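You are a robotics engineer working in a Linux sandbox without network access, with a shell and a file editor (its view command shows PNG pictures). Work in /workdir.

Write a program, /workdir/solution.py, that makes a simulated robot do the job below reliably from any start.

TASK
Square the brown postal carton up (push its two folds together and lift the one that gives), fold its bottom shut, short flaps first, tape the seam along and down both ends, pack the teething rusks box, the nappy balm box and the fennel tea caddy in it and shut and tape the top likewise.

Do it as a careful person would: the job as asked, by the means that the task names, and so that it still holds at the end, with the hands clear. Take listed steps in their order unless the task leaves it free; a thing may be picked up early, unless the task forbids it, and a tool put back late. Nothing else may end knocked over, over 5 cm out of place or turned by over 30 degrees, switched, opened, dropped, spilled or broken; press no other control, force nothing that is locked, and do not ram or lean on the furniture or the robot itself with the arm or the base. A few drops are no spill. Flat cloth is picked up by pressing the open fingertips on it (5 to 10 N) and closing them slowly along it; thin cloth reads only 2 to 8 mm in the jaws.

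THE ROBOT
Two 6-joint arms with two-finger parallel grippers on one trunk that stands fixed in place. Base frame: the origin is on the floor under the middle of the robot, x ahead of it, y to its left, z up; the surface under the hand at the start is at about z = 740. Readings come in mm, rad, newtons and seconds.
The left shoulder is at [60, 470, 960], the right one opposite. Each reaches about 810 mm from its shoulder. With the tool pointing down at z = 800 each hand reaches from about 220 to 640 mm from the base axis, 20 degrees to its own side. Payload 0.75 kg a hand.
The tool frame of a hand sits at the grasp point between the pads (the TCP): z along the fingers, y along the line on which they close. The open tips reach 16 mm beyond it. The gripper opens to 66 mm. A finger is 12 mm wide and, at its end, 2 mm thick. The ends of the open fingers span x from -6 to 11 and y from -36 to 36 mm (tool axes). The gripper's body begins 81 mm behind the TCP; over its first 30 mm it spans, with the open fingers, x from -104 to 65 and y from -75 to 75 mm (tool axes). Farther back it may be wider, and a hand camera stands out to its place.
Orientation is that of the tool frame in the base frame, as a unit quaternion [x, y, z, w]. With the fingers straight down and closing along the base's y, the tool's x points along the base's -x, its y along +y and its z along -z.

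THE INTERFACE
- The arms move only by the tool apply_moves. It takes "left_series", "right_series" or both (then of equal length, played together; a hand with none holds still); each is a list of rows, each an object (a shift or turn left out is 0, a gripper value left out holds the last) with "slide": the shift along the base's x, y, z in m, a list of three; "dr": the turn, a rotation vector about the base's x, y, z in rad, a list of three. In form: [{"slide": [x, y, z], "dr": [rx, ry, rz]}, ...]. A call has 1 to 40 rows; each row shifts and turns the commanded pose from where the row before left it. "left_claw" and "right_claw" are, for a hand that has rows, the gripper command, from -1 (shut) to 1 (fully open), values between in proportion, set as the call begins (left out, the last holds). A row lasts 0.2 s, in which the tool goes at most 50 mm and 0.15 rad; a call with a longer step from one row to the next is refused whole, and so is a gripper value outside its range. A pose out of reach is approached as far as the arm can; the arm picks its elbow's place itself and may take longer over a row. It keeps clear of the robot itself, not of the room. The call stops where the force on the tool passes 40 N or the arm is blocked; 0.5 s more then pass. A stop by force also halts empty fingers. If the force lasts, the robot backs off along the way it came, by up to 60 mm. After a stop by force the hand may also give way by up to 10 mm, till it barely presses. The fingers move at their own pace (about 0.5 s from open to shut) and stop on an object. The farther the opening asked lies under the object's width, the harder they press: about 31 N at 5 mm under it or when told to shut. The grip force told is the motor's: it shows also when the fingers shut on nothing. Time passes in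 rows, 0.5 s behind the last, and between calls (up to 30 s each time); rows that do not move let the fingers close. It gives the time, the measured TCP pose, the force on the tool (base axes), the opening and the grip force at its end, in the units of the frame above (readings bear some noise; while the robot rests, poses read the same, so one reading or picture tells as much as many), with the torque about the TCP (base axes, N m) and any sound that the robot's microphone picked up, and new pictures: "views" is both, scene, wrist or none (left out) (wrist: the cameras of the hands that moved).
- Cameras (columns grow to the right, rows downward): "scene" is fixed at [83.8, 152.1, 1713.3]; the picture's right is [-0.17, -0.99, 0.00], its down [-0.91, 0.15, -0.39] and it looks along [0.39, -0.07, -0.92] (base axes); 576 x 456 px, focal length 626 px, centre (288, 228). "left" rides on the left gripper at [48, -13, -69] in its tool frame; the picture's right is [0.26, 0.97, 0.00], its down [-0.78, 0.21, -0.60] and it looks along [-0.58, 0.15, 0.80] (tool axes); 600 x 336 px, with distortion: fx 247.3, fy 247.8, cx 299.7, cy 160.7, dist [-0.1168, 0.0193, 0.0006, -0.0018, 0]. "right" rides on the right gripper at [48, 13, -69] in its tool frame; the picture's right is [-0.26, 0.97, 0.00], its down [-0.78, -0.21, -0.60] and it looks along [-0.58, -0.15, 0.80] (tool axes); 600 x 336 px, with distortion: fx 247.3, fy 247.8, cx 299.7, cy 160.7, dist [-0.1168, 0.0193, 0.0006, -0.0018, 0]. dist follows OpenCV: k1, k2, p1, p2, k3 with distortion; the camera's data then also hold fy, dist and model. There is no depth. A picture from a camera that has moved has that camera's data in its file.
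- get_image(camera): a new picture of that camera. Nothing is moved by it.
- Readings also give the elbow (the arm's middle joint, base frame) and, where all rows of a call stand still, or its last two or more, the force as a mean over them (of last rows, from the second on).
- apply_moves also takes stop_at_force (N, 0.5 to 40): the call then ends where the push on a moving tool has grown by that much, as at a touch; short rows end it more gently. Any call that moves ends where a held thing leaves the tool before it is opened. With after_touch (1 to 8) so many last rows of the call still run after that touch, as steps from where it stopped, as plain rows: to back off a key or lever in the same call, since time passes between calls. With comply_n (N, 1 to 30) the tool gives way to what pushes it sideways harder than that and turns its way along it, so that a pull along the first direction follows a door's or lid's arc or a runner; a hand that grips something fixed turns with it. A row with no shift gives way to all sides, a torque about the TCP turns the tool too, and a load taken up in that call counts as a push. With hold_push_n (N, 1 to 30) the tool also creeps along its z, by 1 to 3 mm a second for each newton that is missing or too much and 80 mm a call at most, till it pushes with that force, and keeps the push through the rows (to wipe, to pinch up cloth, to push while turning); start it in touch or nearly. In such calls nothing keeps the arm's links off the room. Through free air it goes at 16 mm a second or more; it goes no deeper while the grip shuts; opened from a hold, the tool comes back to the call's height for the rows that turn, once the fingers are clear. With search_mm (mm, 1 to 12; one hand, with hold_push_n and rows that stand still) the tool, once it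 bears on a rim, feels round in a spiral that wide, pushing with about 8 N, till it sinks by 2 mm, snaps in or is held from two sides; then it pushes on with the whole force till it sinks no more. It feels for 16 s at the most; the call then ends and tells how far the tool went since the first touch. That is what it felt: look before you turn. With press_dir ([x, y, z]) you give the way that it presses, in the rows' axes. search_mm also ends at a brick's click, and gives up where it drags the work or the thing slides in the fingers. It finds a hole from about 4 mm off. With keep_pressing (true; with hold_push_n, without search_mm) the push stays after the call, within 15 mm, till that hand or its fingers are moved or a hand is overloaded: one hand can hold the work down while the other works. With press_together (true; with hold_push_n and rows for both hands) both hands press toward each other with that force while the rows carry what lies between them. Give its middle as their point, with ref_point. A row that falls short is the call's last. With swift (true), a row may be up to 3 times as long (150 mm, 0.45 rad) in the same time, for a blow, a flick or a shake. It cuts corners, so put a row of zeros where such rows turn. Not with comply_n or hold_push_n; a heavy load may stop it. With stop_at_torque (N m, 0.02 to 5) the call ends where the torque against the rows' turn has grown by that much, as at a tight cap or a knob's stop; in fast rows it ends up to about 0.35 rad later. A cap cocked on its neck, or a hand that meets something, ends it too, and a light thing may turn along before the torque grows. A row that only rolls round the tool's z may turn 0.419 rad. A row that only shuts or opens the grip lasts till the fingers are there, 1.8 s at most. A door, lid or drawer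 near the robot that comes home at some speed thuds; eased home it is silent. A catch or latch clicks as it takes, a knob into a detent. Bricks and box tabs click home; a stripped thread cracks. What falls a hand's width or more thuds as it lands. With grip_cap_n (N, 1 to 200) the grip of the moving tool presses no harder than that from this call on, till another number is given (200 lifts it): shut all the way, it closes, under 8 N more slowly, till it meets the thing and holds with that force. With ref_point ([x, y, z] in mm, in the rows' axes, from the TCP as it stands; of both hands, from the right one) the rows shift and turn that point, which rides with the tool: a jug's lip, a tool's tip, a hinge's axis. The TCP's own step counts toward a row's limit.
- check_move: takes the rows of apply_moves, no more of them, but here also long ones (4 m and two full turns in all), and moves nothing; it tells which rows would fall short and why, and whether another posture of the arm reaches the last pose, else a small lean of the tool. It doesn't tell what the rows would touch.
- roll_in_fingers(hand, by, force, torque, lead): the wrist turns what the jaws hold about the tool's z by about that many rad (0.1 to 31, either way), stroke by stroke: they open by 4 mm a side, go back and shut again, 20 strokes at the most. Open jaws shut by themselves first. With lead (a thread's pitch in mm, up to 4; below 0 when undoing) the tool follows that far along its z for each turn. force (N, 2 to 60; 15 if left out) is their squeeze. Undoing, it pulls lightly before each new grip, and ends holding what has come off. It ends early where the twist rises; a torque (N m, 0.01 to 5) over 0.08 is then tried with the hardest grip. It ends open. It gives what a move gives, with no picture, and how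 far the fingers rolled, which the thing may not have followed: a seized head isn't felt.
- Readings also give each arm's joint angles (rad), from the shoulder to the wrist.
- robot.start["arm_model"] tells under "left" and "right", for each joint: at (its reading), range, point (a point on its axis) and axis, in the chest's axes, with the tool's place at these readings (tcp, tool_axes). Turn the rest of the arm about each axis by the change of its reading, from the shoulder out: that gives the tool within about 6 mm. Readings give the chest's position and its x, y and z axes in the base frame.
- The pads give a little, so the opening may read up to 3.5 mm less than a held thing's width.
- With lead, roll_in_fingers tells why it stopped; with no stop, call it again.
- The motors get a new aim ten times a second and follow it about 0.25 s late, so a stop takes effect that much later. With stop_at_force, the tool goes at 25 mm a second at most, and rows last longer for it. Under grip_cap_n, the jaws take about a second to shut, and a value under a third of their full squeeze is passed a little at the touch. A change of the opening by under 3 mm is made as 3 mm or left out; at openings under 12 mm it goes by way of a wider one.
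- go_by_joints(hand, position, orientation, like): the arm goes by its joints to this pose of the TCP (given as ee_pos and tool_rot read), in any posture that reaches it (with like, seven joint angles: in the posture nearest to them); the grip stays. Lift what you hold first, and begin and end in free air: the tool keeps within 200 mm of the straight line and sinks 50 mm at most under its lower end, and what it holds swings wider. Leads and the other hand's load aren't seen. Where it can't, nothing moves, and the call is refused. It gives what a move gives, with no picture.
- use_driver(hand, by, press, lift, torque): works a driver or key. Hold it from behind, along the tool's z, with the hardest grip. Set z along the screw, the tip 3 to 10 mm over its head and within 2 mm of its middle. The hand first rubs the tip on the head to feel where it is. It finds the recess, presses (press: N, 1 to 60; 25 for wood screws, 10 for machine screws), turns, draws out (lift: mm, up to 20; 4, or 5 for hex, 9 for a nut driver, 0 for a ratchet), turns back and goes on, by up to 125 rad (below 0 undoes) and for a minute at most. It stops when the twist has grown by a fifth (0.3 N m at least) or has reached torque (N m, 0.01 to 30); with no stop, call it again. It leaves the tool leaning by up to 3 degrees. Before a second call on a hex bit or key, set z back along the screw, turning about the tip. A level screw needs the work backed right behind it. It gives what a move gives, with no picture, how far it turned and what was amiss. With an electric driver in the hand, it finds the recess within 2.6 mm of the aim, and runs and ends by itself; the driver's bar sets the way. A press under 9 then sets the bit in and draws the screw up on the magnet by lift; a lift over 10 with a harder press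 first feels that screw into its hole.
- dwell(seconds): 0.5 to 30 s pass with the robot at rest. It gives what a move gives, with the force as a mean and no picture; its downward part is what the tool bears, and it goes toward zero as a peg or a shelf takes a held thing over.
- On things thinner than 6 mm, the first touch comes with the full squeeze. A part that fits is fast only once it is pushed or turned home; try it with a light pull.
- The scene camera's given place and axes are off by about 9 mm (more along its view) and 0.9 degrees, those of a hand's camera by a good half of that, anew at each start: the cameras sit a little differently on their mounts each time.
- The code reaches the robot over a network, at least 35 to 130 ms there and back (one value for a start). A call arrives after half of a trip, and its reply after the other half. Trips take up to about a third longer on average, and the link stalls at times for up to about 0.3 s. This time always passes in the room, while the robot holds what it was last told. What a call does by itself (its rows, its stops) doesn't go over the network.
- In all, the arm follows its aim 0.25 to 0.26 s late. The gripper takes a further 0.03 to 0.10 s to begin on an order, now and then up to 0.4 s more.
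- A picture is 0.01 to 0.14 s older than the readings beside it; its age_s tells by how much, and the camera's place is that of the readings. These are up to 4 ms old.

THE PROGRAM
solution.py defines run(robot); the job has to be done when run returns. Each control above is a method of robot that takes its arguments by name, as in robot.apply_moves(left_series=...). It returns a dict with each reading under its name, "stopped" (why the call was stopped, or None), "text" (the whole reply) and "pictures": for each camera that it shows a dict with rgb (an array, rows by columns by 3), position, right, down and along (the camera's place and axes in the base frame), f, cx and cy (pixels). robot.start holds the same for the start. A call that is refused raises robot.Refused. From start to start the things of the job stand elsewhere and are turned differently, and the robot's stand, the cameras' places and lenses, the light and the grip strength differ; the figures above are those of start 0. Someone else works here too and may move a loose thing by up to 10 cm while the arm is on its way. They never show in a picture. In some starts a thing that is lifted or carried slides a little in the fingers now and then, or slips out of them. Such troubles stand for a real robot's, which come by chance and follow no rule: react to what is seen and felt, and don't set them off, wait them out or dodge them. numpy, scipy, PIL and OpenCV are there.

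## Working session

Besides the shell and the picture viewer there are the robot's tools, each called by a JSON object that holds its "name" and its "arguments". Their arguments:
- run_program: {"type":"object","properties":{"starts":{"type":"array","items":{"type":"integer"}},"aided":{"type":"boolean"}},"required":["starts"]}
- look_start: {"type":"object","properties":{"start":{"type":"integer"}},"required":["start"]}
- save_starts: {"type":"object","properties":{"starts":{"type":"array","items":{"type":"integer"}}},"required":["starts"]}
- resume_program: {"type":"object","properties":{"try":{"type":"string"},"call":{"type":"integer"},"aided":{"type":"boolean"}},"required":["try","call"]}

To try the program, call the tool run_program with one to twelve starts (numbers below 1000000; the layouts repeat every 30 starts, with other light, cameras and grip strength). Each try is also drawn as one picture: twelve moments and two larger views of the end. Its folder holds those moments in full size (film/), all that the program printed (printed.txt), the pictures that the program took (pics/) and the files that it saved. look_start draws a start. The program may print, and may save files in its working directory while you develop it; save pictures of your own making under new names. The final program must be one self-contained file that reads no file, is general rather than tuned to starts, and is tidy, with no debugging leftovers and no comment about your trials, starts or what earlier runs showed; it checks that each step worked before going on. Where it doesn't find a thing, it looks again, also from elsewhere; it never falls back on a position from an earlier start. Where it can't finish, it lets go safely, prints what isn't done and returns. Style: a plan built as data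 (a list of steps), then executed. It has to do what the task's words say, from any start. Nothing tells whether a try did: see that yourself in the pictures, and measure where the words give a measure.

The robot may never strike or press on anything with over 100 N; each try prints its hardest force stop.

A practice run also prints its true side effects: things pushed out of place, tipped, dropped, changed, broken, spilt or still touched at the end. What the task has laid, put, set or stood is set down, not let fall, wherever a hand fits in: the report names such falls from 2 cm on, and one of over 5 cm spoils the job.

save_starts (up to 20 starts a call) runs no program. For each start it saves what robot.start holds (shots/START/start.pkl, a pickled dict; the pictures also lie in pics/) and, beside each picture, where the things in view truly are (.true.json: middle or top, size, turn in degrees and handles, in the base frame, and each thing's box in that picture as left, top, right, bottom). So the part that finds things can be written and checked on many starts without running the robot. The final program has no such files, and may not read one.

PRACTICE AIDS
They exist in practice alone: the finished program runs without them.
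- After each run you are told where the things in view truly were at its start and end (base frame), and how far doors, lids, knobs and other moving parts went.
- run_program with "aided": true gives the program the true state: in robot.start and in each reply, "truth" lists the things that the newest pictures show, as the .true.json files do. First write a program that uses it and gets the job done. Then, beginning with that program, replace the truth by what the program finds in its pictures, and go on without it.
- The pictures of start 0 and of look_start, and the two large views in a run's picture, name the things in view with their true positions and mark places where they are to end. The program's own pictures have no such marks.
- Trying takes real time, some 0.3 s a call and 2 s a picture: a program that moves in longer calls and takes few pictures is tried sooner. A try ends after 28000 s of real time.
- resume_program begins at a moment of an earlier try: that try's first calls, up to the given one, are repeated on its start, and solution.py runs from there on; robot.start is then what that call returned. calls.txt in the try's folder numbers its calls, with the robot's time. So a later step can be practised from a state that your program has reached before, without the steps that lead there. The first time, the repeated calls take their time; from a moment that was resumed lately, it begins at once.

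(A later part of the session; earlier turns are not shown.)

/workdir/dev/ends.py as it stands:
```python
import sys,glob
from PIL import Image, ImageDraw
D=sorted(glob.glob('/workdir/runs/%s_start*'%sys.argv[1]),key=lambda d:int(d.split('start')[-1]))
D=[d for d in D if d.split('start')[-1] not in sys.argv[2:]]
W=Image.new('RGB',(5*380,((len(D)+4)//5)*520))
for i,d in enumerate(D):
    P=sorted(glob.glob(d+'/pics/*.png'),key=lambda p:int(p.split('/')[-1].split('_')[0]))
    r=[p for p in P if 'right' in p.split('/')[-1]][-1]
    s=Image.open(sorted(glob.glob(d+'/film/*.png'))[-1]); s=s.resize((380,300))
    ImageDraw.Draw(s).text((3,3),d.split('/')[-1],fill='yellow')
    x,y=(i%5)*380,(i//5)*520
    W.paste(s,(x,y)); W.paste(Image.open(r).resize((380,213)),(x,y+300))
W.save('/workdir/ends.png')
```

{"name": "run_program", "arguments": {"starts": [300,301,302,305,307,308,309,311,312,313,318,319]}}

```text
start 300: the program ran to its end; ended at 1140 s after 608 calls; force stops 0; side effects: none; picture: runs/144_start300/film.png
truly, at the start (base frame, mm): brown postal carton middle [447.0, 34.0, 742.0], turned -96.0 degrees; teething rusks box middle [491.0, 326.0, 779.0], turned -80.0 degrees; brown postal carton inside top [403.0, 39.0, 828.0], turned -96.0 degrees; nappy balm box middle [319.0, 297.0, 761.0], turned -76.0 degrees; fennel tea caddy middle [405.0, 312.0, 780.0], turned -80.0 degrees; brown postal carton back bottom flap middle [337.0, -125.0, 752.0], turned to 0.0 degrees (shut 90.0, open 0.0); brown postal carton back wall middle [430.0, -135.0, 752.0], turned to 178.0 degrees (shut 90.0, open 0.0); brown postal carton front bottom flap middle [354.0, 44.0, 742.0], turned to 0.0 degrees (shut 90.0, open 0.0); brown postal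 carton left bottom flap middle [361.0, 78.0, 749.0], turned to 0.0 degrees (shut 90.0, open 0.0); brown postal carton left wall middle [451.0, 69.0, 749.0], turned to 2.0 degrees (shut 90.0, open 0.0); brown postal carton back top flap middle [524.0, -144.0, 752.0], turned to 0.0 degrees (shut 90.0, open 0.0); cream goods tray middle [407.0, 312.0, 747.0], turned -80.0 degrees; brown postal carton front top flap middle [541.0, 25.0, 742.0], turned to 0.0 degrees (shut 90.0, open 0.0); brown postal carton left top flap middle [540.0, 61.0, 749.0], turned to 0.0 degrees (shut 90.0, open 0.0); red tape gun middle [412.0, -336.0, 769.0], turned 5.0 degrees; postal carton leaflet middle [751.0, 47.0, 873.0], turned -89.0 degrees
truly, at the end (base frame, mm): brown postal carton middle [366.0, 18.0, 792.0], turned 12.0 degrees; red tape gun middle [420.0, -334.0, 769.0], turned 5.0 degrees; cream goods tray middle [407.0, 312.0, 747.0], turned -80.0 degrees; brown postal carton back wall middle [409.0, -151.0, 792.0], turned to 92.3 degrees (shut 90.0, open 0.0); brown postal carton back top flap middle [400.0, -108.0, 843.0], turned to 89.9 degrees (shut 90.0, open 0.0); brown postal carton left top flap middle [310.0, -82.0, 839.0], turned to 90.0 degrees (shut 90.0, open 0.0); brown postal carton left wall middle [269.0, -93.0, 792.0], turned to 87.7 degrees (shut 90.0, open 0.0); brown postal carton front top flap middle [375.0, -25.0, 843.0], turned to 90.3 degrees (shut 90.0, open 0.0); brown postal carton right top flap middle [465.0, -51.0, 835.0], turned to 96.1 degrees (shut 90.0, open 0.0); brown postal carton right wall middle [507.0, -40.0, 792.0], turned to 87.7 degrees (shut 90.0, open 0.0)
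truly, parts that move: brown postal carton back bottom flap turns from 90 (shut) to 0 (open) degrees: 0 at the start, -32.8 to 90.5 on the way, 90.1 at the end; brown postal carton back wall turns from 90 (shut) to 0 (open) degrees: 178 at the start, 48.8 to 178 on the way, 92.3 at the end; brown postal carton front bottom flap turns from 90 (shut) to 0 (open) degrees: 0 at the start, -31.7 to 90.4 on the way, 90 at the end; brown postal carton left bottom flap turns from 90 (shut) to 0 (open) degrees: 0 at the start, 0 to 155.5 on the way, 89.8 at the end; brown postal carton left wall turns from 90 (shut) to 0 (open) degrees: 2 at the start, 2 to 131.2 on the way, 87.7 at the end; brown postal carton back top flap turns from 90 (shut) to 0 (open) degrees: 0 at the start, -50.9 to 90.4 on the way, 89.9 at the end; brown postal carton front top flap turns from 90 (shut) to 0 (open) degrees: 0 at the start, -52.9 to 90.3 on the way, 90.3 at the end; brown postal carton left top flap turns from 90 (shut) to 0 (open) degrees: 0 at the start, -1.2 to 93.2 on the way, 90 at the end
The carton is packed and taped.

start 301: the program ran to its end; ended at 1167 s after 590 calls; force stops 0; side effects: none; picture: runs/144_start301/film.png
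truly, at the start (base frame, mm): brown postal carton middle [381.0, 5.0, 742.0], turned -86.0 degrees; teething rusks box middle [516.0, 367.0, 779.0], turned -68.0 degrees; brown postal carton inside top [337.0, 2.0, 828.0], turned -86.0 degrees; nappy balm box middle [354.0, 302.0, 761.0], turned -64.0 degrees; fennel tea caddy middle [436.0, 334.0, 780.0], turned -68.0 degrees; brown postal carton left wall middle [379.0, 40.0, 749.0], turned to 2.0 degrees (shut 90.0, open 0.0); brown postal carton left bottom flap middle [289.0, 34.0, 749.0], turned to 0.0 degrees (shut 90.0, open 0.0); brown postal carton front bottom flap middle [288.0, -1.0, 742.0], turned to 0.0 degrees (shut 90.0, open 0.0); brown postal carton left top flap middle [468.0, 47.0, 749.0], turned to 0.0 degrees (shut 90.0, open 0.0); brown postal carton front top flap middle [475.0, 12.0, 742.0], turned to 0.0 degrees (shut 90.0, open 0.0); brown postal carton back wall middle [393.0, -164.0, 752.0], turned to 178.0 degrees (shut 90.0, open 0.0); brown postal carton back bottom flap middle [300.0, -171.0, 752.0], turned to 0.0 degrees (shut 90.0, open 0.0); cream goods tray middle [437.0, 335.0, 747.0], turned -68.0 degrees; brown postal carton back top flap middle [487.0, -158.0, 752.0], turned to 0.0 degrees (shut 90.0, open 0.0); red tape gun middle [466.0, -395.0, 769.0], turned 27.0 degrees
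truly, at the end (base frame, mm): brown postal carton middle [363.0, 17.0, 792.0], turned 13.0 degrees; red tape gun middle [473.0, -392.0, 769.0], turned 27.0 degrees; cream goods tray middle [437.0, 335.0, 747.0], turned -68.0 degrees; brown postal carton back wall middle [408.0, -151.0, 792.0], turned to 92.2 degrees (shut 90.0, open 0.0); brown postal carton back top flap middle [398.0, -109.0, 843.0], turned to 89.9 degrees (shut 90.0, open 0.0); brown postal carton left top flap middle [308.0, -83.0, 839.0], turned to 90.0 degrees (shut 90.0, open 0.0); brown postal carton left wall middle [267.0, -95.0, 792.0], turned to 87.8 degrees (shut 90.0, open 0.0); brown postal carton front top flap middle [372.0, -25.0, 843.0], turned to 90.3 degrees (shut 90.0, open 0.0); brown postal carton right top flap middle [463.0, -51.0, 834.0], turned to 96.8 degrees (shut 90.0, open 0.0); brown postal carton right wall middle [504.0, -39.0, 792.0], turned to 87.8 degrees (shut 90.0, open 0.0)
truly, parts that move: brown postal carton left wall turns from 90 (shut) to 0 (open) degrees: 2 at the start, 2 to 131.3 on the way, 87.8 at the end; brown postal carton left bottom flap turns from 90 (shut) to 0 (open) degrees: 0 at the start, -0.8 to 157.5 on the way, 89.8 at the end; brown postal carton front bottom flap turns from 90 (shut) to 0 (open) degrees: 0 at the start, -31.2 to 90.4 on the way, 90 at the end; brown postal carton left top flap turns from 90 (shut) to 0 (open) degrees: 0 at the start, -1.1 to 91.3 on the way, 90 at the end; brown postal carton front top flap turns from 90 (shut) to 0 (open) degrees: 0 at the start, -52.1 to 90.3 on the way, 90.3 at the end; brown postal carton back wall turns from 90 (shut) to 0 (open) degrees: 178 at the start, 48.7 to 178 on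 the way, 92.2 at the end; brown postal carton back bottom flap turns from 90 (shut) to 0 (open) degrees: 0 at the start, -32.3 to 90.4 on the way, 90.1 at the end; brown postal carton back top flap turns from 90 (shut) to 0 (open) degrees: 0 at the start, -50.7 to 90.3 on the way, 89.9 at the end
The carton is packed and taped.

start 302: the program ran to its end; ended at 1205 s after 617 calls; force stops 0; side effects: none; picture: runs/144_start302/film.png
truly, at the start (base frame, mm): brown postal carton middle [388.0, 53.0, 742.0], turned -91.0 degrees; teething rusks box middle [503.0, 275.0, 779.0], turned -88.0 degrees; brown postal carton inside top [343.0, 53.0, 828.0], turned -91.0 degrees; nappy balm box middle [328.0, 270.0, 761.0], turned -84.0 degrees; fennel tea caddy middle [416.0, 272.0, 780.0], turned -88.0 degrees; brown postal carton back wall middle [385.0, -117.0, 752.0], turned to 178.0 degrees (shut 90.0, open 0.0); brown postal carton back bottom flap middle [291.0, -116.0, 752.0], turned to 0.0 degrees (shut 90.0, open 0.0); brown postal carton front bottom flap middle [294.0, 54.0, 742.0], turned to 0.0 degrees (shut 90.0, open 0.0); brown postal carton left wall middle [389.0, 88.0, 749.0], turned to 2.0 degrees (shut 90.0, open 0.0); brown postal carton back top flap middle [479.0, -119.0, 752.0], turned to 0.0 degrees (shut 90.0, open 0.0); brown postal carton left bottom flap middle [299.0, 89.0, 749.0], turned to 0.0 degrees (shut 90.0, open 0.0); brown postal carton front top flap middle [482.0, 51.0, 742.0], turned to 0.0 degrees (shut 90.0, open 0.0); brown postal carton left top flap middle [478.0, 86.0, 749.0], turned to 0.0 degrees (shut 90.0, open 0.0); cream goods tray middle [418.0, 273.0, 747.0], turned -88.0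 degrees; red tape gun middle [427.0, -332.0, 769.0], turned 17.0 degrees
truly, at the end (base frame, mm): brown postal carton middle [363.0, 17.0, 792.0], turned 13.0 degrees; red tape gun middle [440.0, -336.0, 769.0], turned 18.0 degrees; cream goods tray middle [418.0, 273.0, 747.0], turned -88.0 degrees; brown postal carton back wall middle [403.0, -152.0, 792.0], turned to 90.6 degrees (shut 90.0, open 0.0); brown postal carton back top flap middle [393.0, -110.0, 843.0], turned to 89.9 degrees (shut 90.0, open 0.0); brown postal carton left top flap middle [306.0, -84.0, 839.0], turned to 90.0 degrees (shut 90.0, open 0.0); brown postal carton left wall middle [264.0, -94.0, 792.0], turned to 89.4 degrees (shut 90.0, open 0.0); brown postal carton front top flap middle [372.0, -25.0, 843.0], turned to 90.3 degrees (shut 90.0, open 0.0); brown postal carton right top flap middle [460.0, -50.0, 837.0], turned to 93.4 degrees (shut 90.0, open 0.0); brown postal carton right wall middle [502.0, -40.0, 792.0], turned to 89.4 degrees (shut 90.0, open 0.0)
truly, parts that move: brown postal carton back wall turns from 90 (shut) to 0 (open) degrees: 178 at the start, 45.5 to 178 on the way, 90.6 at the end; brown postal carton back bottom flap turns from 90 (shut) to 0 (open) degrees: 0 at the start, -32.6 to 90.9 on the way, 90.1 at the end; brown postal carton front bottom flap turns from 90 (shut) to 0 (open) degrees: 0 at the start, -31.6 to 90.9 on the way, 90 at the end; brown postal carton left wall turns from 90 (shut) to 0 (open) degrees: 2 at the start, 2 to 134.5 on the way, 89.4 at the end; brown postal carton back top flap turns from 90 (shut) to 0 (open) degrees: 0 at the start, -51.5 to 90.5 on the way, 89.9 at the end; brown postal carton left bottom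 flap turns from 90 (shut) to 0 (open) degrees: 0 at the start, 0 to 157.2 on the way, 89.8 at the end; brown postal carton front top flap turns from 90 (shut) to 0 (open) degrees: 0 at the start, -52.1 to 90.3 on the way, 90.3 at the end; brown postal carton left top flap turns from 90 (shut) to 0 (open) degrees: 0 at the start, -0.7 to 95.9 on the way, 90 at the end
The carton is packed and taped.

start 305: the program ran to its end; ended at 1157 s after 595 calls; force stops 0; side effects: none; picture: runs/144_start305/film.png
truly, at the start (base frame, mm): brown postal carton middle [446.0, 0.0, 742.0], turned -89.0 degrees; teething rusks box middle [556.0, 310.0, 779.0], turned -95.0 degrees; brown postal carton inside top [401.0, -1.0, 828.0], turned -89.0 degrees; nappy balm box middle [382.0, 325.0, 761.0], turned -91.0 degrees; fennel tea caddy middle [469.0, 317.0, 780.0], turned -95.0 degrees; cream goods tray middle [471.0, 317.0, 747.0], turned -95.0 degrees; brown postal carton front bottom flap middle [352.0, -2.0, 742.0], turned to 0.0 degrees (shut 90.0, open 0.0); brown postal carton left bottom flap middle [355.0, 33.0, 749.0], turned to 0.0 degrees (shut 90.0, open 0.0); brown postal carton back bottom flap middle [356.0, -172.0, 752.0], turned to 0.0 degrees (shut 90.0, open 0.0); brown postal carton left wall middle [445.0, 35.0, 749.0], turned to 2.0 degrees (shut 90.0, open 0.0); brown postal carton back wall middle [450.0, -170.0, 752.0], turned to 178.0 degrees (shut 90.0, open 0.0); brown postal carton left top flap middle [535.0, 38.0, 749.0], turned to 0.0 degrees (shut 90.0, open 0.0); brown postal carton front top flap middle [540.0, 3.0, 742.0], turned to 0.0 degrees (shut 90.0, open 0.0); brown postal carton back top flap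 middle [544.0, -167.0, 752.0], turned to 0.0 degrees (shut 90.0, open 0.0)
truly, at the end (base frame, mm): brown postal carton middle [368.0, 17.0, 792.0], turned 12.0 degrees; cream goods tray middle [471.0, 317.0, 747.0], turned -95.0 degrees; brown postal carton back wall middle [412.0, -151.0, 792.0], turned to 92.2 degrees (shut 90.0, open 0.0); brown postal carton back top flap middle [403.0, -109.0, 843.0], turned to 89.9 degrees (shut 90.0, open 0.0); brown postal carton left top flap middle [313.0, -83.0, 839.0], turned to 90.0 degrees (shut 90.0, open 0.0); red tape gun middle [541.0, -415.0, 769.0], turned 14.0 degrees; brown postal carton left wall middle [271.0, -94.0, 792.0], turned to 87.8 degrees (shut 90.0, open 0.0); brown postal carton front top flap middle [378.0, -25.0, 843.0], turned to 90.3 degrees (shut 90.0, open 0.0); brown postal carton right top flap middle [467.0, -52.0, 835.0], turned to 95.8 degrees (shut 90.0, open 0.0); brown postal carton right wall middle [509.0, -41.0, 792.0], turned to 87.8 degrees (shut 90.0, open 0.0)
truly, parts that move: brown postal carton front bottom flap turns from 90 (shut) to 0 (open) degrees: 0 at the start, -33.6 to 90.4 on the way, 90 at the end; brown postal carton left bottom flap turns from 90 (shut) to 0 (open) degrees: 0 at the start, 0 to 157.7 on the way, 89.8 at the end; brown postal carton back bottom flap turns from 90 (shut) to 0 (open) degrees: 0 at the start, -33.2 to 90.4 on the way, 90.1 at the end; brown postal carton left wall turns from 90 (shut) to 0 (open) degrees: 2 at the start, 2 to 131 on the way, 87.8 at the end; brown postal carton back wall turns from 90 (shut) to 0 (open) degrees: 178 at the start, 49 to 178 on the way, 92.2 at the end; brown postal carton left top flap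 turns from 90 (shut) to 0 (open) degrees: 0 at the start, 0 to 95.4 on the way, 90 at the end; brown postal carton front top flap turns from 90 (shut) to 0 (open) degrees: 0 at the start, -50.8 to 90.3 on the way, 90.3 at the end; brown postal carton back top flap turns from 90 (shut) to 0 (open) degrees: 0 at the start, -50.6 to 90.4 on the way, 89.9 at the end
The carton is packed and taped.

start 307: the program ran to its end; ended at 1114 s after 591 calls; force stops 0; side effects: none; picture: runs/144_start307/film.png
truly, at the start (base frame, mm): brown postal carton middle [397.0, 63.0, 742.0], turned -88.0 degrees; teething rusks box middle [491.0, 322.0, 779.0], turned -88.0 degrees; brown postal carton inside top [353.0, 61.0, 828.0], turned -88.0 degrees; nappy balm box middle [316.0, 317.0, 761.0], turned -84.0 degrees; fennel tea caddy middle [404.0, 319.0, 780.0], turned -88.0 degrees; brown postal carton back bottom flap middle [310.0, -110.0, 752.0], turned to 0.0 degrees (shut 90.0, open 0.0); brown postal carton front bottom flap middle [303.0, 59.0, 742.0], turned to 0.0 degrees (shut 90.0, open 0.0); brown postal carton left bottom flap middle [306.0, 95.0, 749.0], turned to 0.0 degrees (shut 90.0, open 0.0); brown postal carton back wall middle [403.0, -107.0, 752.0], turned to 178.0 degrees (shut 90.0, open 0.0); brown postal carton left wall middle [396.0, 98.0, 749.0], turned to 2.0 degrees (shut 90.0, open 0.0); brown postal carton back top flap middle [497.0, -104.0, 752.0], turned to 0.0 degrees (shut 90.0, open 0.0); brown postal carton front top flap middle [491.0, 66.0, 742.0], turned to 0.0 degrees (shut 90.0, open 0.0); brown postal carton left top flap middle [486.0, 101.0, 749.0], turned to 0.0 degrees (shut 90.0, open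 0.0); cream goods tray middle [406.0, 319.0, 747.0], turned -88.0 degrees
truly, at the end (base frame, mm): brown postal carton middle [363.0, 17.0, 792.0], turned 13.0 degrees; cream goods tray middle [406.0, 319.0, 747.0], turned -88.0 degrees; red tape gun middle [473.0, -428.0, 769.0], turned -11.0 degrees; brown postal carton back wall middle [407.0, -151.0, 792.0], turned to 92.3 degrees (shut 90.0, open 0.0); brown postal carton back top flap middle [398.0, -109.0, 843.0], turned to 90.0 degrees (shut 90.0, open 0.0); brown postal carton left top flap middle [308.0, -83.0, 839.0], turned to 90.0 degrees (shut 90.0, open 0.0); brown postal carton left wall middle [266.0, -94.0, 792.0], turned to 87.7 degrees (shut 90.0, open 0.0); brown postal carton front top flap middle [372.0, -25.0, 843.0], turned to 90.3 degrees (shut 90.0, open 0.0); brown postal carton right top flap middle [462.0, -51.0, 836.0], turned to 94.8 degrees (shut 90.0, open 0.0); brown postal carton right wall middle [504.0, -40.0, 792.0], turned to 87.7 degrees (shut 90.0, open 0.0)
truly, parts that move: brown postal carton back bottom flap turns from 90 (shut) to 0 (open) degrees: 0 at the start, -32.6 to 90.5 on the way, 90 at the end; brown postal carton front bottom flap turns from 90 (shut) to 0 (open) degrees: 0 at the start, -32 to 90.4 on the way, 90 at the end; brown postal carton left bottom flap turns from 90 (shut) to 0 (open) degrees: 0 at the start, -0.5 to 155.8 on the way, 89.8 at the end; brown postal carton back wall turns from 90 (shut) to 0 (open) degrees: 178 at the start, 48.8 to 178 on the way, 92.3 at the end; brown postal carton left wall turns from 90 (shut) to 0 (open) degrees: 2 at the start, 2 to 131.2 on the way, 87.7 at the end; brown postal carton back top flap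 turns from 90 (shut) to 0 (open) degrees: 0 at the start, -51.1 to 90.4 on the way, 90 at the end; brown postal carton front top flap turns from 90 (shut) to 0 (open) degrees: 0 at the start, -51.1 to 90.3 on the way, 90.3 at the end; brown postal carton left top flap turns from 90 (shut) to 0 (open) degrees: 0 at the start, 0 to 92.5 on the way, 90 at the end
The carton is packed and taped.

start 308: the program ran to its end; ended at 1202 s after 653 calls; force stops 0; side effects: none; picture: runs/144_start308/film.png
truly, at the start (base frame, mm): brown postal carton middle [434.0, 19.0, 742.0], turned -74.0 degrees; teething rusks box middle [552.0, 276.0, 779.0], turned -96.0 degrees; brown postal carton inside top [391.0, 6.0, 828.0], turned -74.0 degrees; nappy balm box middle [378.0, 293.0, 761.0], turned -92.0 degrees; fennel tea caddy middle [465.0, 284.0, 780.0], turned -96.0 degrees; cream goods tray middle [467.0, 284.0, 747.0], turned -96.0 degrees; brown postal carton left bottom flap middle [338.0, 27.0, 749.0], turned to 0.0 degrees (shut 90.0, open 0.0); brown postal carton front bottom flap middle [344.0, -8.0, 742.0], turned to 0.0 degrees (shut 90.0, open 0.0); brown postal carton left wall middle [424.0, 52.0, 749.0], turned to 2.0 degrees (shut 90.0, open 0.0); brown postal carton back bottom flap middle [392.0, -171.0, 752.0], turned to 0.0 degrees (shut 90.0, open 0.0); brown postal carton left top flap middle [510.0, 78.0, 749.0], turned to 0.0 degrees (shut 90.0, open 0.0); brown postal carton back wall middle [482.0, -144.0, 752.0], turned to 178.0 degrees (shut 90.0, open 0.0); brown postal carton front top flap middle [524.0, 45.0, 742.0], turned to 0.0 degrees (shut 90.0, open 0.0); brown postal carton back top flap middle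 [572.0, -118.0, 752.0], turned to 0.0 degrees (shut 90.0, open 0.0)
truly, at the end (base frame, mm): brown postal carton middle [363.0, 13.0, 792.0], turned 12.0 degrees; red tape gun middle [417.0, -381.0, 769.0], turned 32.0 degrees; cream goods tray middle [467.0, 284.0, 747.0], turned -96.0 degrees; brown postal carton back wall middle [406.0, -155.0, 792.0], turned to 92.2 degrees (shut 90.0, open 0.0); brown postal carton back top flap middle [397.0, -113.0, 843.0], turned to 89.9 degrees (shut 90.0, open 0.0); brown postal carton left top flap middle [307.0, -87.0, 839.0], turned to 90.0 degrees (shut 90.0, open 0.0); brown postal carton left wall middle [266.0, -98.0, 792.0], turned to 87.8 degrees (shut 90.0, open 0.0); brown postal carton front top flap middle [372.0, -29.0, 843.0], turned to 90.3 degrees (shut 90.0, open 0.0); brown postal carton right top flap middle [462.0, -56.0, 835.0], turned to 95.6 degrees (shut 90.0, open 0.0); brown postal carton right wall middle [504.0, -45.0, 792.0], turned to 87.8 degrees (shut 90.0, open 0.0)
truly, parts that move: brown postal carton left bottom flap turns from 90 (shut) to 0 (open) degrees: 0 at the start, 0 to 159.5 on the way, 89.8 at the end; brown postal carton front bottom flap turns from 90 (shut) to 0 (open) degrees: 0 at the start, -31.6 to 90.5 on the way, 90 at the end; brown postal carton left wall turns from 90 (shut) to 0 (open) degrees: 2 at the start, 2 to 131.6 on the way, 87.8 at the end; brown postal carton back bottom flap turns from 90 (shut) to 0 (open) degrees: 0 at the start, -33.8 to 90.4 on the way, 90 at the end; brown postal carton left top flap turns from 90 (shut) to 0 (open) degrees: 0 at the start, 0 to 96 on the way, 90 at the end; brown postal carton back wall turns from 90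 (shut) to 0 (open) degrees: 178 at the start, 48.4 to 178 on the way, 92.2 at the end; brown postal carton front top flap turns from 90 (shut) to 0 (open) degrees: 0 at the start, -46.2 to 90.3 on the way, 90.3 at the end; brown postal carton back top flap turns from 90 (shut) to 0 (open) degrees: 0 at the start, -52.2 to 90.4 on the way, 89.9 at the end
Trying to pack the fennel tea caddy: stopped in row 5 (left hand): the held thing left the tool; the commanded pose is now the measured one.
The carton is packed and taped.

start 309: the program ran to its end; ended at 1167 s after 590 calls; force stops 0; side effects: none; picture: runs/144_start309/film.png
truly, at the start (base frame, mm): brown postal carton middle [406.0, 2.0, 742.0], turned -69.0 degrees; teething rusks box middle [574.0, 266.0, 779.0], turned -96.0 degrees; brown postal carton inside top [364.0, -14.0, 828.0], turned -69.0 degrees; nappy balm box middle [400.0, 284.0, 761.0], turned -92.0 degrees; fennel tea caddy middle [488.0, 275.0, 780.0], turned -96.0 degrees; brown postal carton left bottom flap middle [309.0, 3.0, 749.0], turned to 0.0 degrees (shut 90.0, open 0.0); brown postal carton front bottom flap middle [318.0, -31.0, 742.0], turned to 0.0 degrees (shut 90.0, open 0.0); brown postal carton left wall middle [393.0, 35.0, 749.0], turned to 2.0 degrees (shut 90.0, open 0.0); brown postal carton back bottom flap middle [378.0, -190.0, 752.0], turned to 0.0 degrees (shut 90.0, open 0.0); brown postal carton back wall middle [466.0, -157.0, 752.0], turned to 178.0 degrees (shut 90.0, open 0.0); cream goods tray middle [490.0, 275.0, 747.0], turned -96.0 degrees; brown postal carton left top flap middle [477.0, 67.0, 749.0], turned to 0.0 degrees (shut 90.0, open 0.0); brown postal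 carton front top flap middle [493.0, 36.0, 742.0], turned to 0.0 degrees (shut 90.0, open 0.0); brown postal carton back top flap middle [554.0, -123.0, 752.0], turned to 0.0 degrees (shut 90.0, open 0.0)
truly, at the end (base frame, mm): brown postal carton middle [361.0, 21.0, 792.0], turned 13.0 degrees; brown postal carton back wall middle [399.0, -148.0, 792.0], turned to 90.0 degrees (shut 90.0, open 0.0); brown postal carton back top flap middle [389.0, -106.0, 843.0], turned to 89.9 degrees (shut 90.0, open 0.0); brown postal carton left top flap middle [303.0, -81.0, 839.0], turned to 90.0 degrees (shut 90.0, open 0.0); cream goods tray middle [490.0, 275.0, 747.0], turned -96.0 degrees; brown postal carton left wall middle [261.0, -90.0, 792.0], turned to 90.0 degrees (shut 90.0, open 0.0); red tape gun middle [566.0, -388.0, 769.0], turned 22.0 degrees; brown postal carton front top flap middle [370.0, -21.0, 843.0], turned to 90.3 degrees (shut 90.0, open 0.0); brown postal carton right top flap middle [457.0, -46.0, 834.0], turned to 96.4 degrees (shut 90.0, open 0.0)
truly, parts that move: brown postal carton left bottom flap turns from 90 (shut) to 0 (open) degrees: 0 at the start, -2.3 to 152.7 on the way, 89.8 at the end; brown postal carton front bottom flap turns from 90 (shut) to 0 (open) degrees: 0 at the start, -31.3 to 90.8 on the way, 90 at the end; brown postal carton left wall turns from 90 (shut) to 0 (open) degrees: 2 at the start, 2 to 135 on the way, 90 at the end; brown postal carton back bottom flap turns from 90 (shut) to 0 (open) degrees: 0 at the start, -32.3 to 90.8 on the way, 90 at the end; brown postal carton back wall turns from 90 (shut) to 0 (open) degrees: 178 at the start, 45 to 178 on the way, 90 at the end; brown postal carton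 left top flap turns from 90 (shut) to 0 (open) degrees: 0 at the start, -0.5 to 90.1 on the way, 90 at the end; brown postal carton front top flap turns from 90 (shut) to 0 (open) degrees: 0 at the start, -50.4 to 90.3 on the way, 90.3 at the end; brown postal carton back top flap turns from 90 (shut) to 0 (open) degrees: 0 at the start, -52.8 to 90.3 on the way, 89.9 at the end
The carton is packed and taped.

start 311: the program ran to its end; ended at 1142 s after 598 calls; force stops 0; side effects: none; picture: runs/144_start311/film.png
truly, at the start (base frame, mm): brown postal carton middle [450.0, 15.0, 742.0], turned -108.0 degrees; teething rusks box middle [513.0, 284.0, 779.0], turned -95.0 degrees; brown postal carton inside top [407.0, 29.0, 828.0], turned -108.0 degrees; nappy balm box middle [339.0, 300.0, 761.0], turned -91.0 degrees; fennel tea caddy middle [426.0, 292.0, 780.0], turned -95.0 degrees; brown postal carton back bottom flap middle [308.0, -118.0, 752.0], turned to 0.0 degrees (shut 90.0, open 0.0); brown postal carton back wall middle [397.0, -147.0, 752.0], turned to 178.0 degrees (shut 90.0, open 0.0); brown postal carton front bottom flap middle [361.0, 44.0, 742.0], turned to 0.0 degrees (shut 90.0, open 0.0); brown postal carton left bottom flap middle [375.0, 76.0, 749.0], turned to 0.0 degrees (shut 90.0, open 0.0); brown postal carton left wall middle [461.0, 48.0, 749.0], turned to 2.0 degrees (shut 90.0, open 0.0); brown postal carton back top flap middle [486.0, -176.0, 752.0], turned to 0.0 degrees (shut 90.0, open 0.0); brown postal carton front top flap middle [539.0, -15.0, 742.0], turned to 0.0 degrees (shut 90.0, open 0.0); brown postal carton left top flap middle [546.0, 20.0, 749.0], turned to 0.0 degrees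 (shut 90.0, open 0.0); cream goods tray middle [428.0, 292.0, 747.0], turned -95.0 degrees
truly, at the end (base frame, mm): brown postal carton middle [366.0, 14.0, 792.0], turned 12.0 degrees; red tape gun middle [427.0, -434.0, 769.0], turned -14.0 degrees; cream goods tray middle [428.0, 292.0, 747.0], turned -95.0 degrees; brown postal carton back wall middle [408.0, -155.0, 792.0], turned to 92.0 degrees (shut 90.0, open 0.0); brown postal carton back top flap middle [399.0, -113.0, 843.0], turned to 90.0 degrees (shut 90.0, open 0.0); brown postal carton left top flap middle [310.0, -86.0, 839.0], turned to 90.0 degrees (shut 90.0, open 0.0); brown postal carton left wall middle [268.0, -96.0, 792.0], turned to 88.0 degrees (shut 90.0, open 0.0); brown postal carton front top flap middle [375.0, -28.0, 843.0], turned to 90.3 degrees (shut 90.0, open 0.0); brown postal carton right top flap middle [464.0, -55.0, 834.0], turned to 96.2 degrees (shut 90.0, open 0.0); brown postal carton right wall middle [506.0, -45.0, 792.0], turned to 88.0 degrees (shut 90.0, open 0.0)
truly, parts that move: brown postal carton back bottom flap turns from 90 (shut) to 0 (open) degrees: 0 at the start, -33 to 90.4 on the way, 90.1 at the end; brown postal carton back wall turns from 90 (shut) to 0 (open) degrees: 178 at the start, 49.1 to 178 on the way, 92 at the end; brown postal carton front bottom flap turns from 90 (shut) to 0 (open) degrees: 0 at the start, -33.3 to 90.5 on the way, 90 at the end; brown postal carton left bottom flap turns from 90 (shut) to 0 (open) degrees: 0 at the start, -0.3 to 157.8 on the way, 89.8 at the end; brown postal carton left wall turns from 90 (shut) to 0 (open) degrees: 2 at the start, 2 to 130.9 on the way, 88 at the end; brown postal carton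 back top flap turns from 90 (shut) to 0 (open) degrees: 0 at the start, -51.4 to 90.4 on the way, 90 at the end; brown postal carton front top flap turns from 90 (shut) to 0 (open) degrees: 0 at the start, -48.7 to 90.3 on the way, 90.3 at the end; brown postal carton left top flap turns from 90 (shut) to 0 (open) degrees: 0 at the start, 0 to 94.7 on the way, 90 at the end
The carton is packed and taped.

start 312: the program ran to its end; ended at 1141 s after 605 calls; force stops 0; side effects: none; picture: runs/144_start312/film.png
truly, at the start (base frame, mm): teething rusks box middle [496.0, 339.0, 779.0], turned -68.0 degrees; brown postal carton inside top [415.0, 18.0, 828.0], turned -97.0 degrees; nappy balm box middle [334.0, 275.0, 761.0], turned -64.0 degrees; fennel tea caddy middle [416.0, 307.0, 780.0], turned -68.0 degrees; brown postal carton front bottom flap middle [366.0, 23.0, 742.0], turned to 0.0 degrees (shut 90.0, open 0.0); brown postal carton left bottom flap middle [374.0, 58.0, 749.0], turned to 0.0 degrees (shut 90.0, open 0.0); brown postal carton back bottom flap middle [346.0, -145.0, 752.0], turned to 0.0 degrees (shut 90.0, open 0.0); brown postal carton left wall middle [463.0, 47.0, 749.0], turned to 2.0 degrees (shut 90.0, open 0.0); brown postal carton back wall middle [439.0, -156.0, 752.0], turned to 178.0 degrees (shut 90.0, open 0.0); cream goods tray middle [417.0, 308.0, 747.0], turned -68.0 degrees; brown postal carton left top flap middle [553.0, 36.0, 749.0], turned to 0.0 degrees (shut 90.0, open 0.0); brown postal carton front top flap middle [552.0, 1.0, 742.0], turned to 0.0 degrees (shut 90.0, open 0.0); brown postal carton back top flap middle [532.0, -168.0, 752.0], turned to 0.0 degrees (shut 90.0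, open 0.0)
truly, at the end (base frame, mm): brown postal carton middle [356.0, 15.0, 792.0], turned 12.0 degrees; red tape gun middle [405.0, -387.0, 769.0], turned 11.0 degrees; cream goods tray middle [417.0, 308.0, 747.0], turned -68.0 degrees; brown postal carton back wall middle [399.0, -154.0, 792.0], turned to 92.2 degrees (shut 90.0, open 0.0); brown postal carton back top flap middle [390.0, -111.0, 843.0], turned to 89.9 degrees (shut 90.0, open 0.0); brown postal carton left top flap middle [300.0, -84.0, 839.0], turned to 90.0 degrees (shut 90.0, open 0.0); brown postal carton left wall middle [259.0, -95.0, 792.0], turned to 87.8 degrees (shut 90.0, open 0.0); brown postal carton front top flap middle [365.0, -28.0, 843.0], turned to 90.3 degrees (shut 90.0, open 0.0); brown postal carton right top flap middle [455.0, -54.0, 836.0], turned to 94.8 degrees (shut 90.0, open 0.0); brown postal carton right wall middle [497.0, -44.0, 792.0], turned to 87.8 degrees (shut 90.0, open 0.0)
truly, parts that move: brown postal carton front bottom flap turns from 90 (shut) to 0 (open) degrees: 0 at the start, -31.9 to 90.4 on the way, 90 at the end; brown postal carton left bottom flap turns from 90 (shut) to 0 (open) degrees: 0 at the start, -0.6 to 156.5 on the way, 89.8 at the end; brown postal carton back bottom flap turns from 90 (shut) to 0 (open) degrees: 0 at the start, -32.5 to 90.5 on the way, 90 at the end; brown postal carton left wall turns from 90 (shut) to 0 (open) degrees: 2 at the start, 2 to 131.1 on the way, 87.8 at the end; brown postal carton back wall turns from 90 (shut) to 0 (open) degrees: 178 at the start, 48.9 to 178 on the way, 92.2 at the end; brown postal carton left top flap turns from 90 (shut) to 0 (open) degrees: 0 at the start, -1.4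 to 93.2 on the way, 90 at the end; brown postal carton front top flap turns from 90 (shut) to 0 (open) degrees: 0 at the start, -49.7 to 90.3 on the way, 90.3 at the end; brown postal carton back top flap turns from 90 (shut) to 0 (open) degrees: 0 at the start, -51.5 to 90.4 on the way, 89.9 at the end
The carton is packed and taped.

start 313: the program ran to its end; ended at 1136 s after 599 calls; force stops 0; side effects: none; picture: runs/144_start313/film.png
truly, at the start (base frame, mm): brown postal carton middle [353.0, 1.0, 742.0], turned -85.0 degrees; teething rusks box middle [510.0, 250.0, 779.0], turned -99.0 degrees; brown postal carton inside top [309.0, -3.0, 828.0], turned -85.0 degrees; nappy balm box middle [337.0, 277.0, 761.0], turned -95.0 degrees; fennel tea caddy middle [424.0, 264.0, 780.0], turned -99.0 degrees; brown postal carton left wall middle [350.0, 36.0, 749.0], turned to 2.0 degrees (shut 90.0, open 0.0); brown postal carton left bottom flap middle [261.0, 28.0, 749.0], turned to 0.0 degrees (shut 90.0, open 0.0); brown postal carton front bottom flap middle [260.0, -8.0, 742.0], turned to 0.0 degrees (shut 90.0, open 0.0); brown postal carton left top flap middle [440.0, 43.0, 749.0], turned to 0.0 degrees (shut 90.0, open 0.0); brown postal carton front top flap middle [447.0, 9.0, 742.0], turned to 0.0 degrees (shut 90.0, open 0.0); brown postal carton back wall middle [368.0, -169.0, 752.0], turned to 178.0 degrees (shut 90.0, open 0.0); brown postal carton back bottom flap middle [275.0, -177.0, 752.0], turned to 0.0 degrees (shut 90.0, open 0.0); brown postal carton back top flap middle [462.0, -160.0, 752.0], turned to 0.0 degrees (shut 90.0, open 0.0); cream goods tray middle [426.0, 263.0, 747.0], turned -99.0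 degrees; red tape gun middle [357.0, -369.0, 769.0], turned 15.0 degrees
truly, at the end (base frame, mm): brown postal carton middle [364.0, 17.0, 792.0], turned 13.0 degrees; red tape gun middle [366.0, -367.0, 769.0], turned 14.0 degrees; cream goods tray middle [426.0, 263.0, 747.0], turned -99.0 degrees; brown postal carton back wall middle [404.0, -152.0, 792.0], turned to 90.2 degrees (shut 90.0, open 0.0); brown postal carton back top flap middle [395.0, -109.0, 843.0], turned to 89.9 degrees (shut 90.0, open 0.0); brown postal carton left top flap middle [308.0, -85.0, 839.0], turned to 90.0 degrees (shut 90.0, open 0.0); brown postal carton left wall middle [266.0, -95.0, 792.0], turned to 89.8 degrees (shut 90.0, open 0.0); brown postal carton front top flap middle [374.0, -25.0, 843.0], turned to 90.3 degrees (shut 90.0, open 0.0); brown postal carton right top flap middle [461.0, -49.0, 834.0], turned to 96.7 degrees (shut 90.0, open 0.0); brown postal carton right wall middle [503.0, -39.0, 792.0], turned to 89.8 degrees (shut 90.0, open 0.0)
truly, parts that move: brown postal carton left wall turns from 90 (shut) to 0 (open) degrees: 2 at the start, 2 to 135 on the way, 89.8 at the end; brown postal carton left bottom flap turns from 90 (shut) to 0 (open) degrees: 0 at the start, -0.2 to 158.7 on the way, 89.8 at the end; brown postal carton front bottom flap turns from 90 (shut) to 0 (open) degrees: 0 at the start, -31.6 to 91.1 on the way, 90 at the end; brown postal carton left top flap turns from 90 (shut) to 0 (open) degrees: 0 at the start, 0 to 91.9 on the way, 90 at the end; brown postal carton front top flap turns from 90 (shut) to 0 (open) degrees: 0 at the start, -51.8 to 90.3 on the way, 90.3 at the end; brown postal carton back wall turns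 from 90 (shut) to 0 (open) degrees: 178 at the start, 45 to 178 on the way, 90.2 at the end; brown postal carton back bottom flap turns from 90 (shut) to 0 (open) degrees: 0 at the start, -33.4 to 91 on the way, 90.1 at the end; brown postal carton back top flap turns from 90 (shut) to 0 (open) degrees: 0 at the start, -52.4 to 90.3 on the way, 89.9 at the end
The carton is packed and taped.

start 318: the program ran to its end; ended at 1134 s after 620 calls; force stops 0; side effects: none; picture: runs/144_start318/film.png
truly, at the start (base frame, mm): brown postal carton middle [456.0, 5.0, 742.0], turned -94.0 degrees; teething rusks box middle [562.0, 277.0, 779.0], turned -87.0 degrees; brown postal carton inside top [412.0, 9.0, 828.0], turned -94.0 degrees; nappy balm box middle [388.0, 269.0, 761.0], turned -83.0 degrees; fennel tea caddy middle [476.0, 273.0, 780.0], turned -87.0 degrees; brown postal carton back bottom flap middle [350.0, -157.0, 752.0], turned to 0.0 degrees (shut 90.0, open 0.0); brown postal carton front bottom flap middle [363.0, 13.0, 742.0], turned to 0.0 degrees (shut 90.0, open 0.0); cream goods tray middle [478.0, 273.0, 747.0], turned -87.0 degrees; brown postal carton left bottom flap middle [370.0, 48.0, 749.0], turned to 0.0 degrees (shut 90.0, open 0.0); brown postal carton back wall middle [443.0, -164.0, 752.0], turned to 178.0 degrees (shut 90.0, open 0.0); brown postal carton left wall middle [459.0, 40.0, 749.0], turned to 2.0 degrees (shut 90.0, open 0.0); brown postal carton back top flap middle [537.0, -171.0, 752.0], turned to 0.0 degrees (shut 90.0, open 0.0); brown postal carton front top flap middle [550.0, -2.0, 742.0], turned to 0.0 degrees (shut 90.0, open 0.0); brown postal carton left top flap middle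 [549.0, 33.0, 749.0], turned to 0.0 degrees (shut 90.0, open 0.0); red tape gun middle [406.0, -402.0, 769.0], turned 35.0 degrees
truly, at the end (base frame, mm): brown postal carton middle [369.0, 14.0, 792.0], turned 12.0 degrees; red tape gun middle [413.0, -397.0, 769.0], turned 36.0 degrees; cream goods tray middle [478.0, 273.0, 747.0], turned -87.0 degrees; brown postal carton back wall middle [412.0, -154.0, 792.0], turned to 92.1 degrees (shut 90.0, open 0.0); brown postal carton back top flap middle [403.0, -112.0, 843.0], turned to 89.9 degrees (shut 90.0, open 0.0); brown postal carton left top flap middle [313.0, -85.0, 839.0], turned to 90.0 degrees (shut 90.0, open 0.0); brown postal carton left wall middle [271.0, -96.0, 792.0], turned to 87.9 degrees (shut 90.0, open 0.0); brown postal carton front top flap middle [378.0, -28.0, 843.0], turned to 90.3 degrees (shut 90.0, open 0.0); brown postal carton right top flap middle [468.0, -54.0, 835.0], turned to 95.0 degrees (shut 90.0, open 0.0); brown postal carton right wall middle [510.0, -44.0, 792.0], turned to 87.9 degrees (shut 90.0, open 0.0)
truly, parts that move: brown postal carton back bottom flap turns from 90 (shut) to 0 (open) degrees: 0 at the start, -32.7 to 90.4 on the way, 90.1 at the end; brown postal carton front bottom flap turns from 90 (shut) to 0 (open) degrees: 0 at the start, -30.5 to 90.4 on the way, 90 at the end; brown postal carton left bottom flap turns from 90 (shut) to 0 (open) degrees: 0 at the start, 0 to 156.8 on the way, 89.8 at the end; brown postal carton back wall turns from 90 (shut) to 0 (open) degrees: 178 at the start, 46.9 to 178 on the way, 92.1 at the end; brown postal carton left wall turns from 90 (shut) to 0 (open) degrees: 2 at the start, 2 to 133.1 on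 the way, 87.9 at the end; brown postal carton back top flap turns from 90 (shut) to 0 (open) degrees: 0 at the start, -50.2 to 90.4 on the way, 89.9 at the end; brown postal carton front top flap turns from 90 (shut) to 0 (open) degrees: 0 at the start, -49.8 to 90.3 on the way, 90.3 at the end; brown postal carton left top flap turns from 90 (shut) to 0 (open) degrees: 0 at the start, -0.1 to 93.8 on the way, 90 at the end
The carton is packed and taped.

start 319: the program ran to its end; ended at 1140 s after 588 calls; force stops 0; side effects: none; picture: runs/144_start319/film.png
truly, at the start (base frame, mm): brown postal carton middle [368.0, 42.0, 742.0], turned -70.0 degrees; teething rusks box middle [489.0, 304.0, 779.0], turned -82.0 degrees; brown postal carton inside top [326.0, 27.0, 828.0], turned -70.0 degrees; nappy balm box middle [316.0, 279.0, 761.0], turned -78.0 degrees; fennel tea caddy middle [403.0, 291.0, 780.0], turned -82.0 degrees; cream goods tray middle [405.0, 292.0, 747.0], turned -82.0 degrees; brown postal carton left bottom flap middle [272.0, 45.0, 749.0], turned to 0.0 degrees (shut 90.0, open 0.0); brown postal carton front bottom flap middle [280.0, 10.0, 742.0], turned to 0.0 degrees (shut 90.0, open 0.0); brown postal carton back bottom flap middle [337.0, -150.0, 752.0], turned to 0.0 degrees (shut 90.0, open 0.0); brown postal carton left wall middle [357.0, 75.0, 749.0], turned to 2.0 degrees (shut 90.0, open 0.0); brown postal carton back wall middle [425.0, -118.0, 752.0], turned to 178.0 degrees (shut 90.0, open 0.0); brown postal carton left top flap middle [441.0, 105.0, 749.0], turned to 0.0 degrees (shut 90.0, open 0.0); brown postal carton front top flap middle [457.0, 73.0, 742.0], turned to 0.0 degrees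 (shut 90.0, open 0.0); brown postal carton back top flap middle [514.0, -87.0, 752.0], turned to 0.0 degrees (shut 90.0, open 0.0)
truly, at the end (base frame, mm): brown postal carton middle [356.0, 16.0, 792.0], turned 13.0 degrees; cream goods tray middle [405.0, 292.0, 747.0], turned -82.0 degrees; brown postal carton back wall middle [401.0, -152.0, 792.0], turned to 92.2 degrees (shut 90.0, open 0.0); brown postal carton back top flap middle [391.0, -110.0, 843.0], turned to 89.9 degrees (shut 90.0, open 0.0); brown postal carton left top flap middle [302.0, -84.0, 839.0], turned to 90.0 degrees (shut 90.0, open 0.0); red tape gun middle [514.0, -360.0, 769.0], turned -17.0 degrees; brown postal carton left wall middle [260.0, -95.0, 792.0], turned to 87.8 degrees (shut 90.0, open 0.0); brown postal carton front top flap middle [366.0, -26.0, 843.0], turned to 90.3 degrees (shut 90.0, open 0.0); brown postal carton right top flap middle [456.0, -52.0, 835.0], turned to 95.7 degrees (shut 90.0, open 0.0); brown postal carton right wall middle [498.0, -41.0, 792.0], turned to 87.8 degrees (shut 90.0, open 0.0)
truly, parts that move: brown postal carton left bottom flap turns from 90 (shut) to 0 (open) degrees: 0 at the start, -1.1 to 156.7 on the way, 89.8 at the end; brown postal carton front bottom flap turns from 90 (shut) to 0 (open) degrees: 0 at the start, -32.7 to 90.4 on the way, 90 at the end; brown postal carton back bottom flap turns from 90 (shut) to 0 (open) degrees: 0 at the start, -32.4 to 90.4 on the way, 90 at the end; brown postal carton left wall turns from 90 (shut) to 0 (open) degrees: 2 at the start, 2 to 131.2 on the way, 87.8 at the end; brown postal carton back wall turns from 90 (shut) to 0 (open) degrees: 178 at the start, 48.8 to 178 on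 the way, 92.2 at the end; brown postal carton left top flap turns from 90 (shut) to 0 (open) degrees: 0 at the start, 0 to 93.3 on the way, 90 at the end; brown postal carton front top flap turns from 90 (shut) to 0 (open) degrees: 0 at the start, -55.9 to 90.3 on the way, 90.3 at the end; brown postal carton back top flap turns from 90 (shut) to 0 (open) degrees: 0 at the start, -51.4 to 90.4 on the way, 89.9 at the end
The carton is packed and taped.
```

```bash
cd /workdir; cmp solution.py dev/solution_final_144.py && cmp solution.py runs/144_start300/solution.py && echo "solution.py is the file that ran"; for d in runs/144_*; do echo "${d#runs/144_}: $(tr '\n' '|' < $d/printed.txt | cut -c1-200)"; done; python3 dev/ends.py 144; ls runs/144_start308 runs/144_start308/film; ls runs/144_start308/pics | grep png | grep left | tr '\n' ' '
```

```text
solution.py is the file that ran
start300: The carton is packed and taped.|
start301: The carton is packed and taped.|
start302: The carton is packed and taped.|
start305: The carton is packed and taped.|
start307: The carton is packed and taped.|
start308: Trying to pack the fennel tea caddy: stopped in row 5 (left hand): the held thing left the tool; the commanded pose is now the measured one.|The carton is packed and taped.|
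start309: The carton is packed and taped.|
start311: The carton is packed and taped.|
start312: The carton is packed and taped.|
start313: The carton is packed and taped.|
start318: The carton is packed and taped.|
start319: The carton is packed and taped.|
runs/144_start308:
calls.txt
film
film.png
pics
printed.txt
solution.py

runs/144_start308/film:
00_0s.png
01_410s.png
02_580s.png
03_781s.png
04_984s.png
05_1038s.png
06_1053s.png
07_1094s.png
08_1129s.png
09_1143s.png
10_1161s.png
11_1202s.png
000_left.png 003_left.png 008_left.png 012_left.png 016_left.png 021_left.png 038_left.png 098_left.png 114_left.png 129_left.png 138_left.png 144_left.png 155_left.png 171_left.png 189_left.png 193_left.png 197_left.png 201_left.png 205_left.png 209_left.png 213_left.png 217_left.png 221_left.png 225_left.png 229_left.png 233_left.png 237_left.png 244_left.png 248_left.png 252_left.png 256_left.png 260_left.png 264_left.png 268_left.png 273_left.png 277_left.png 281_left.png 285_left.png 289_left.png 293_left.png 297_left.png 301_left.png 324_left.png 338_left.png 353_left.png 356_left.png 358_left.png 360_left.png 374_left.png 378_left.png 381_left.png 383_left.png 385_left.png 399_left.png 403_left.png 406_left.png 408_left.png 410_left.png 425_left.png 428_left.png 431_left.png 434_left.png 437_left.png 441_left.png 444_left.png 446_left.png 448_left.png 462_left.png 468_left.png 479_left.png 488_left.png 494_left.png 505_left.png 526_left.png 543_left.png 547_left.png 551_left.png 555_left.png 559_left.png 563_left.png 567_left.png 571_left.png 575_left.png 579_left.png 583_left.png 587_left.png 591_left.png 595_left.png 602_left.png 606_left.png 610_left.png 614_left.png 618_left.png 622_left.png 626_left.png 631_left.png 635_left.png 639_left.png 643_left.png 647_left.png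 651_left.png 655_left.png 659_left.png 
```

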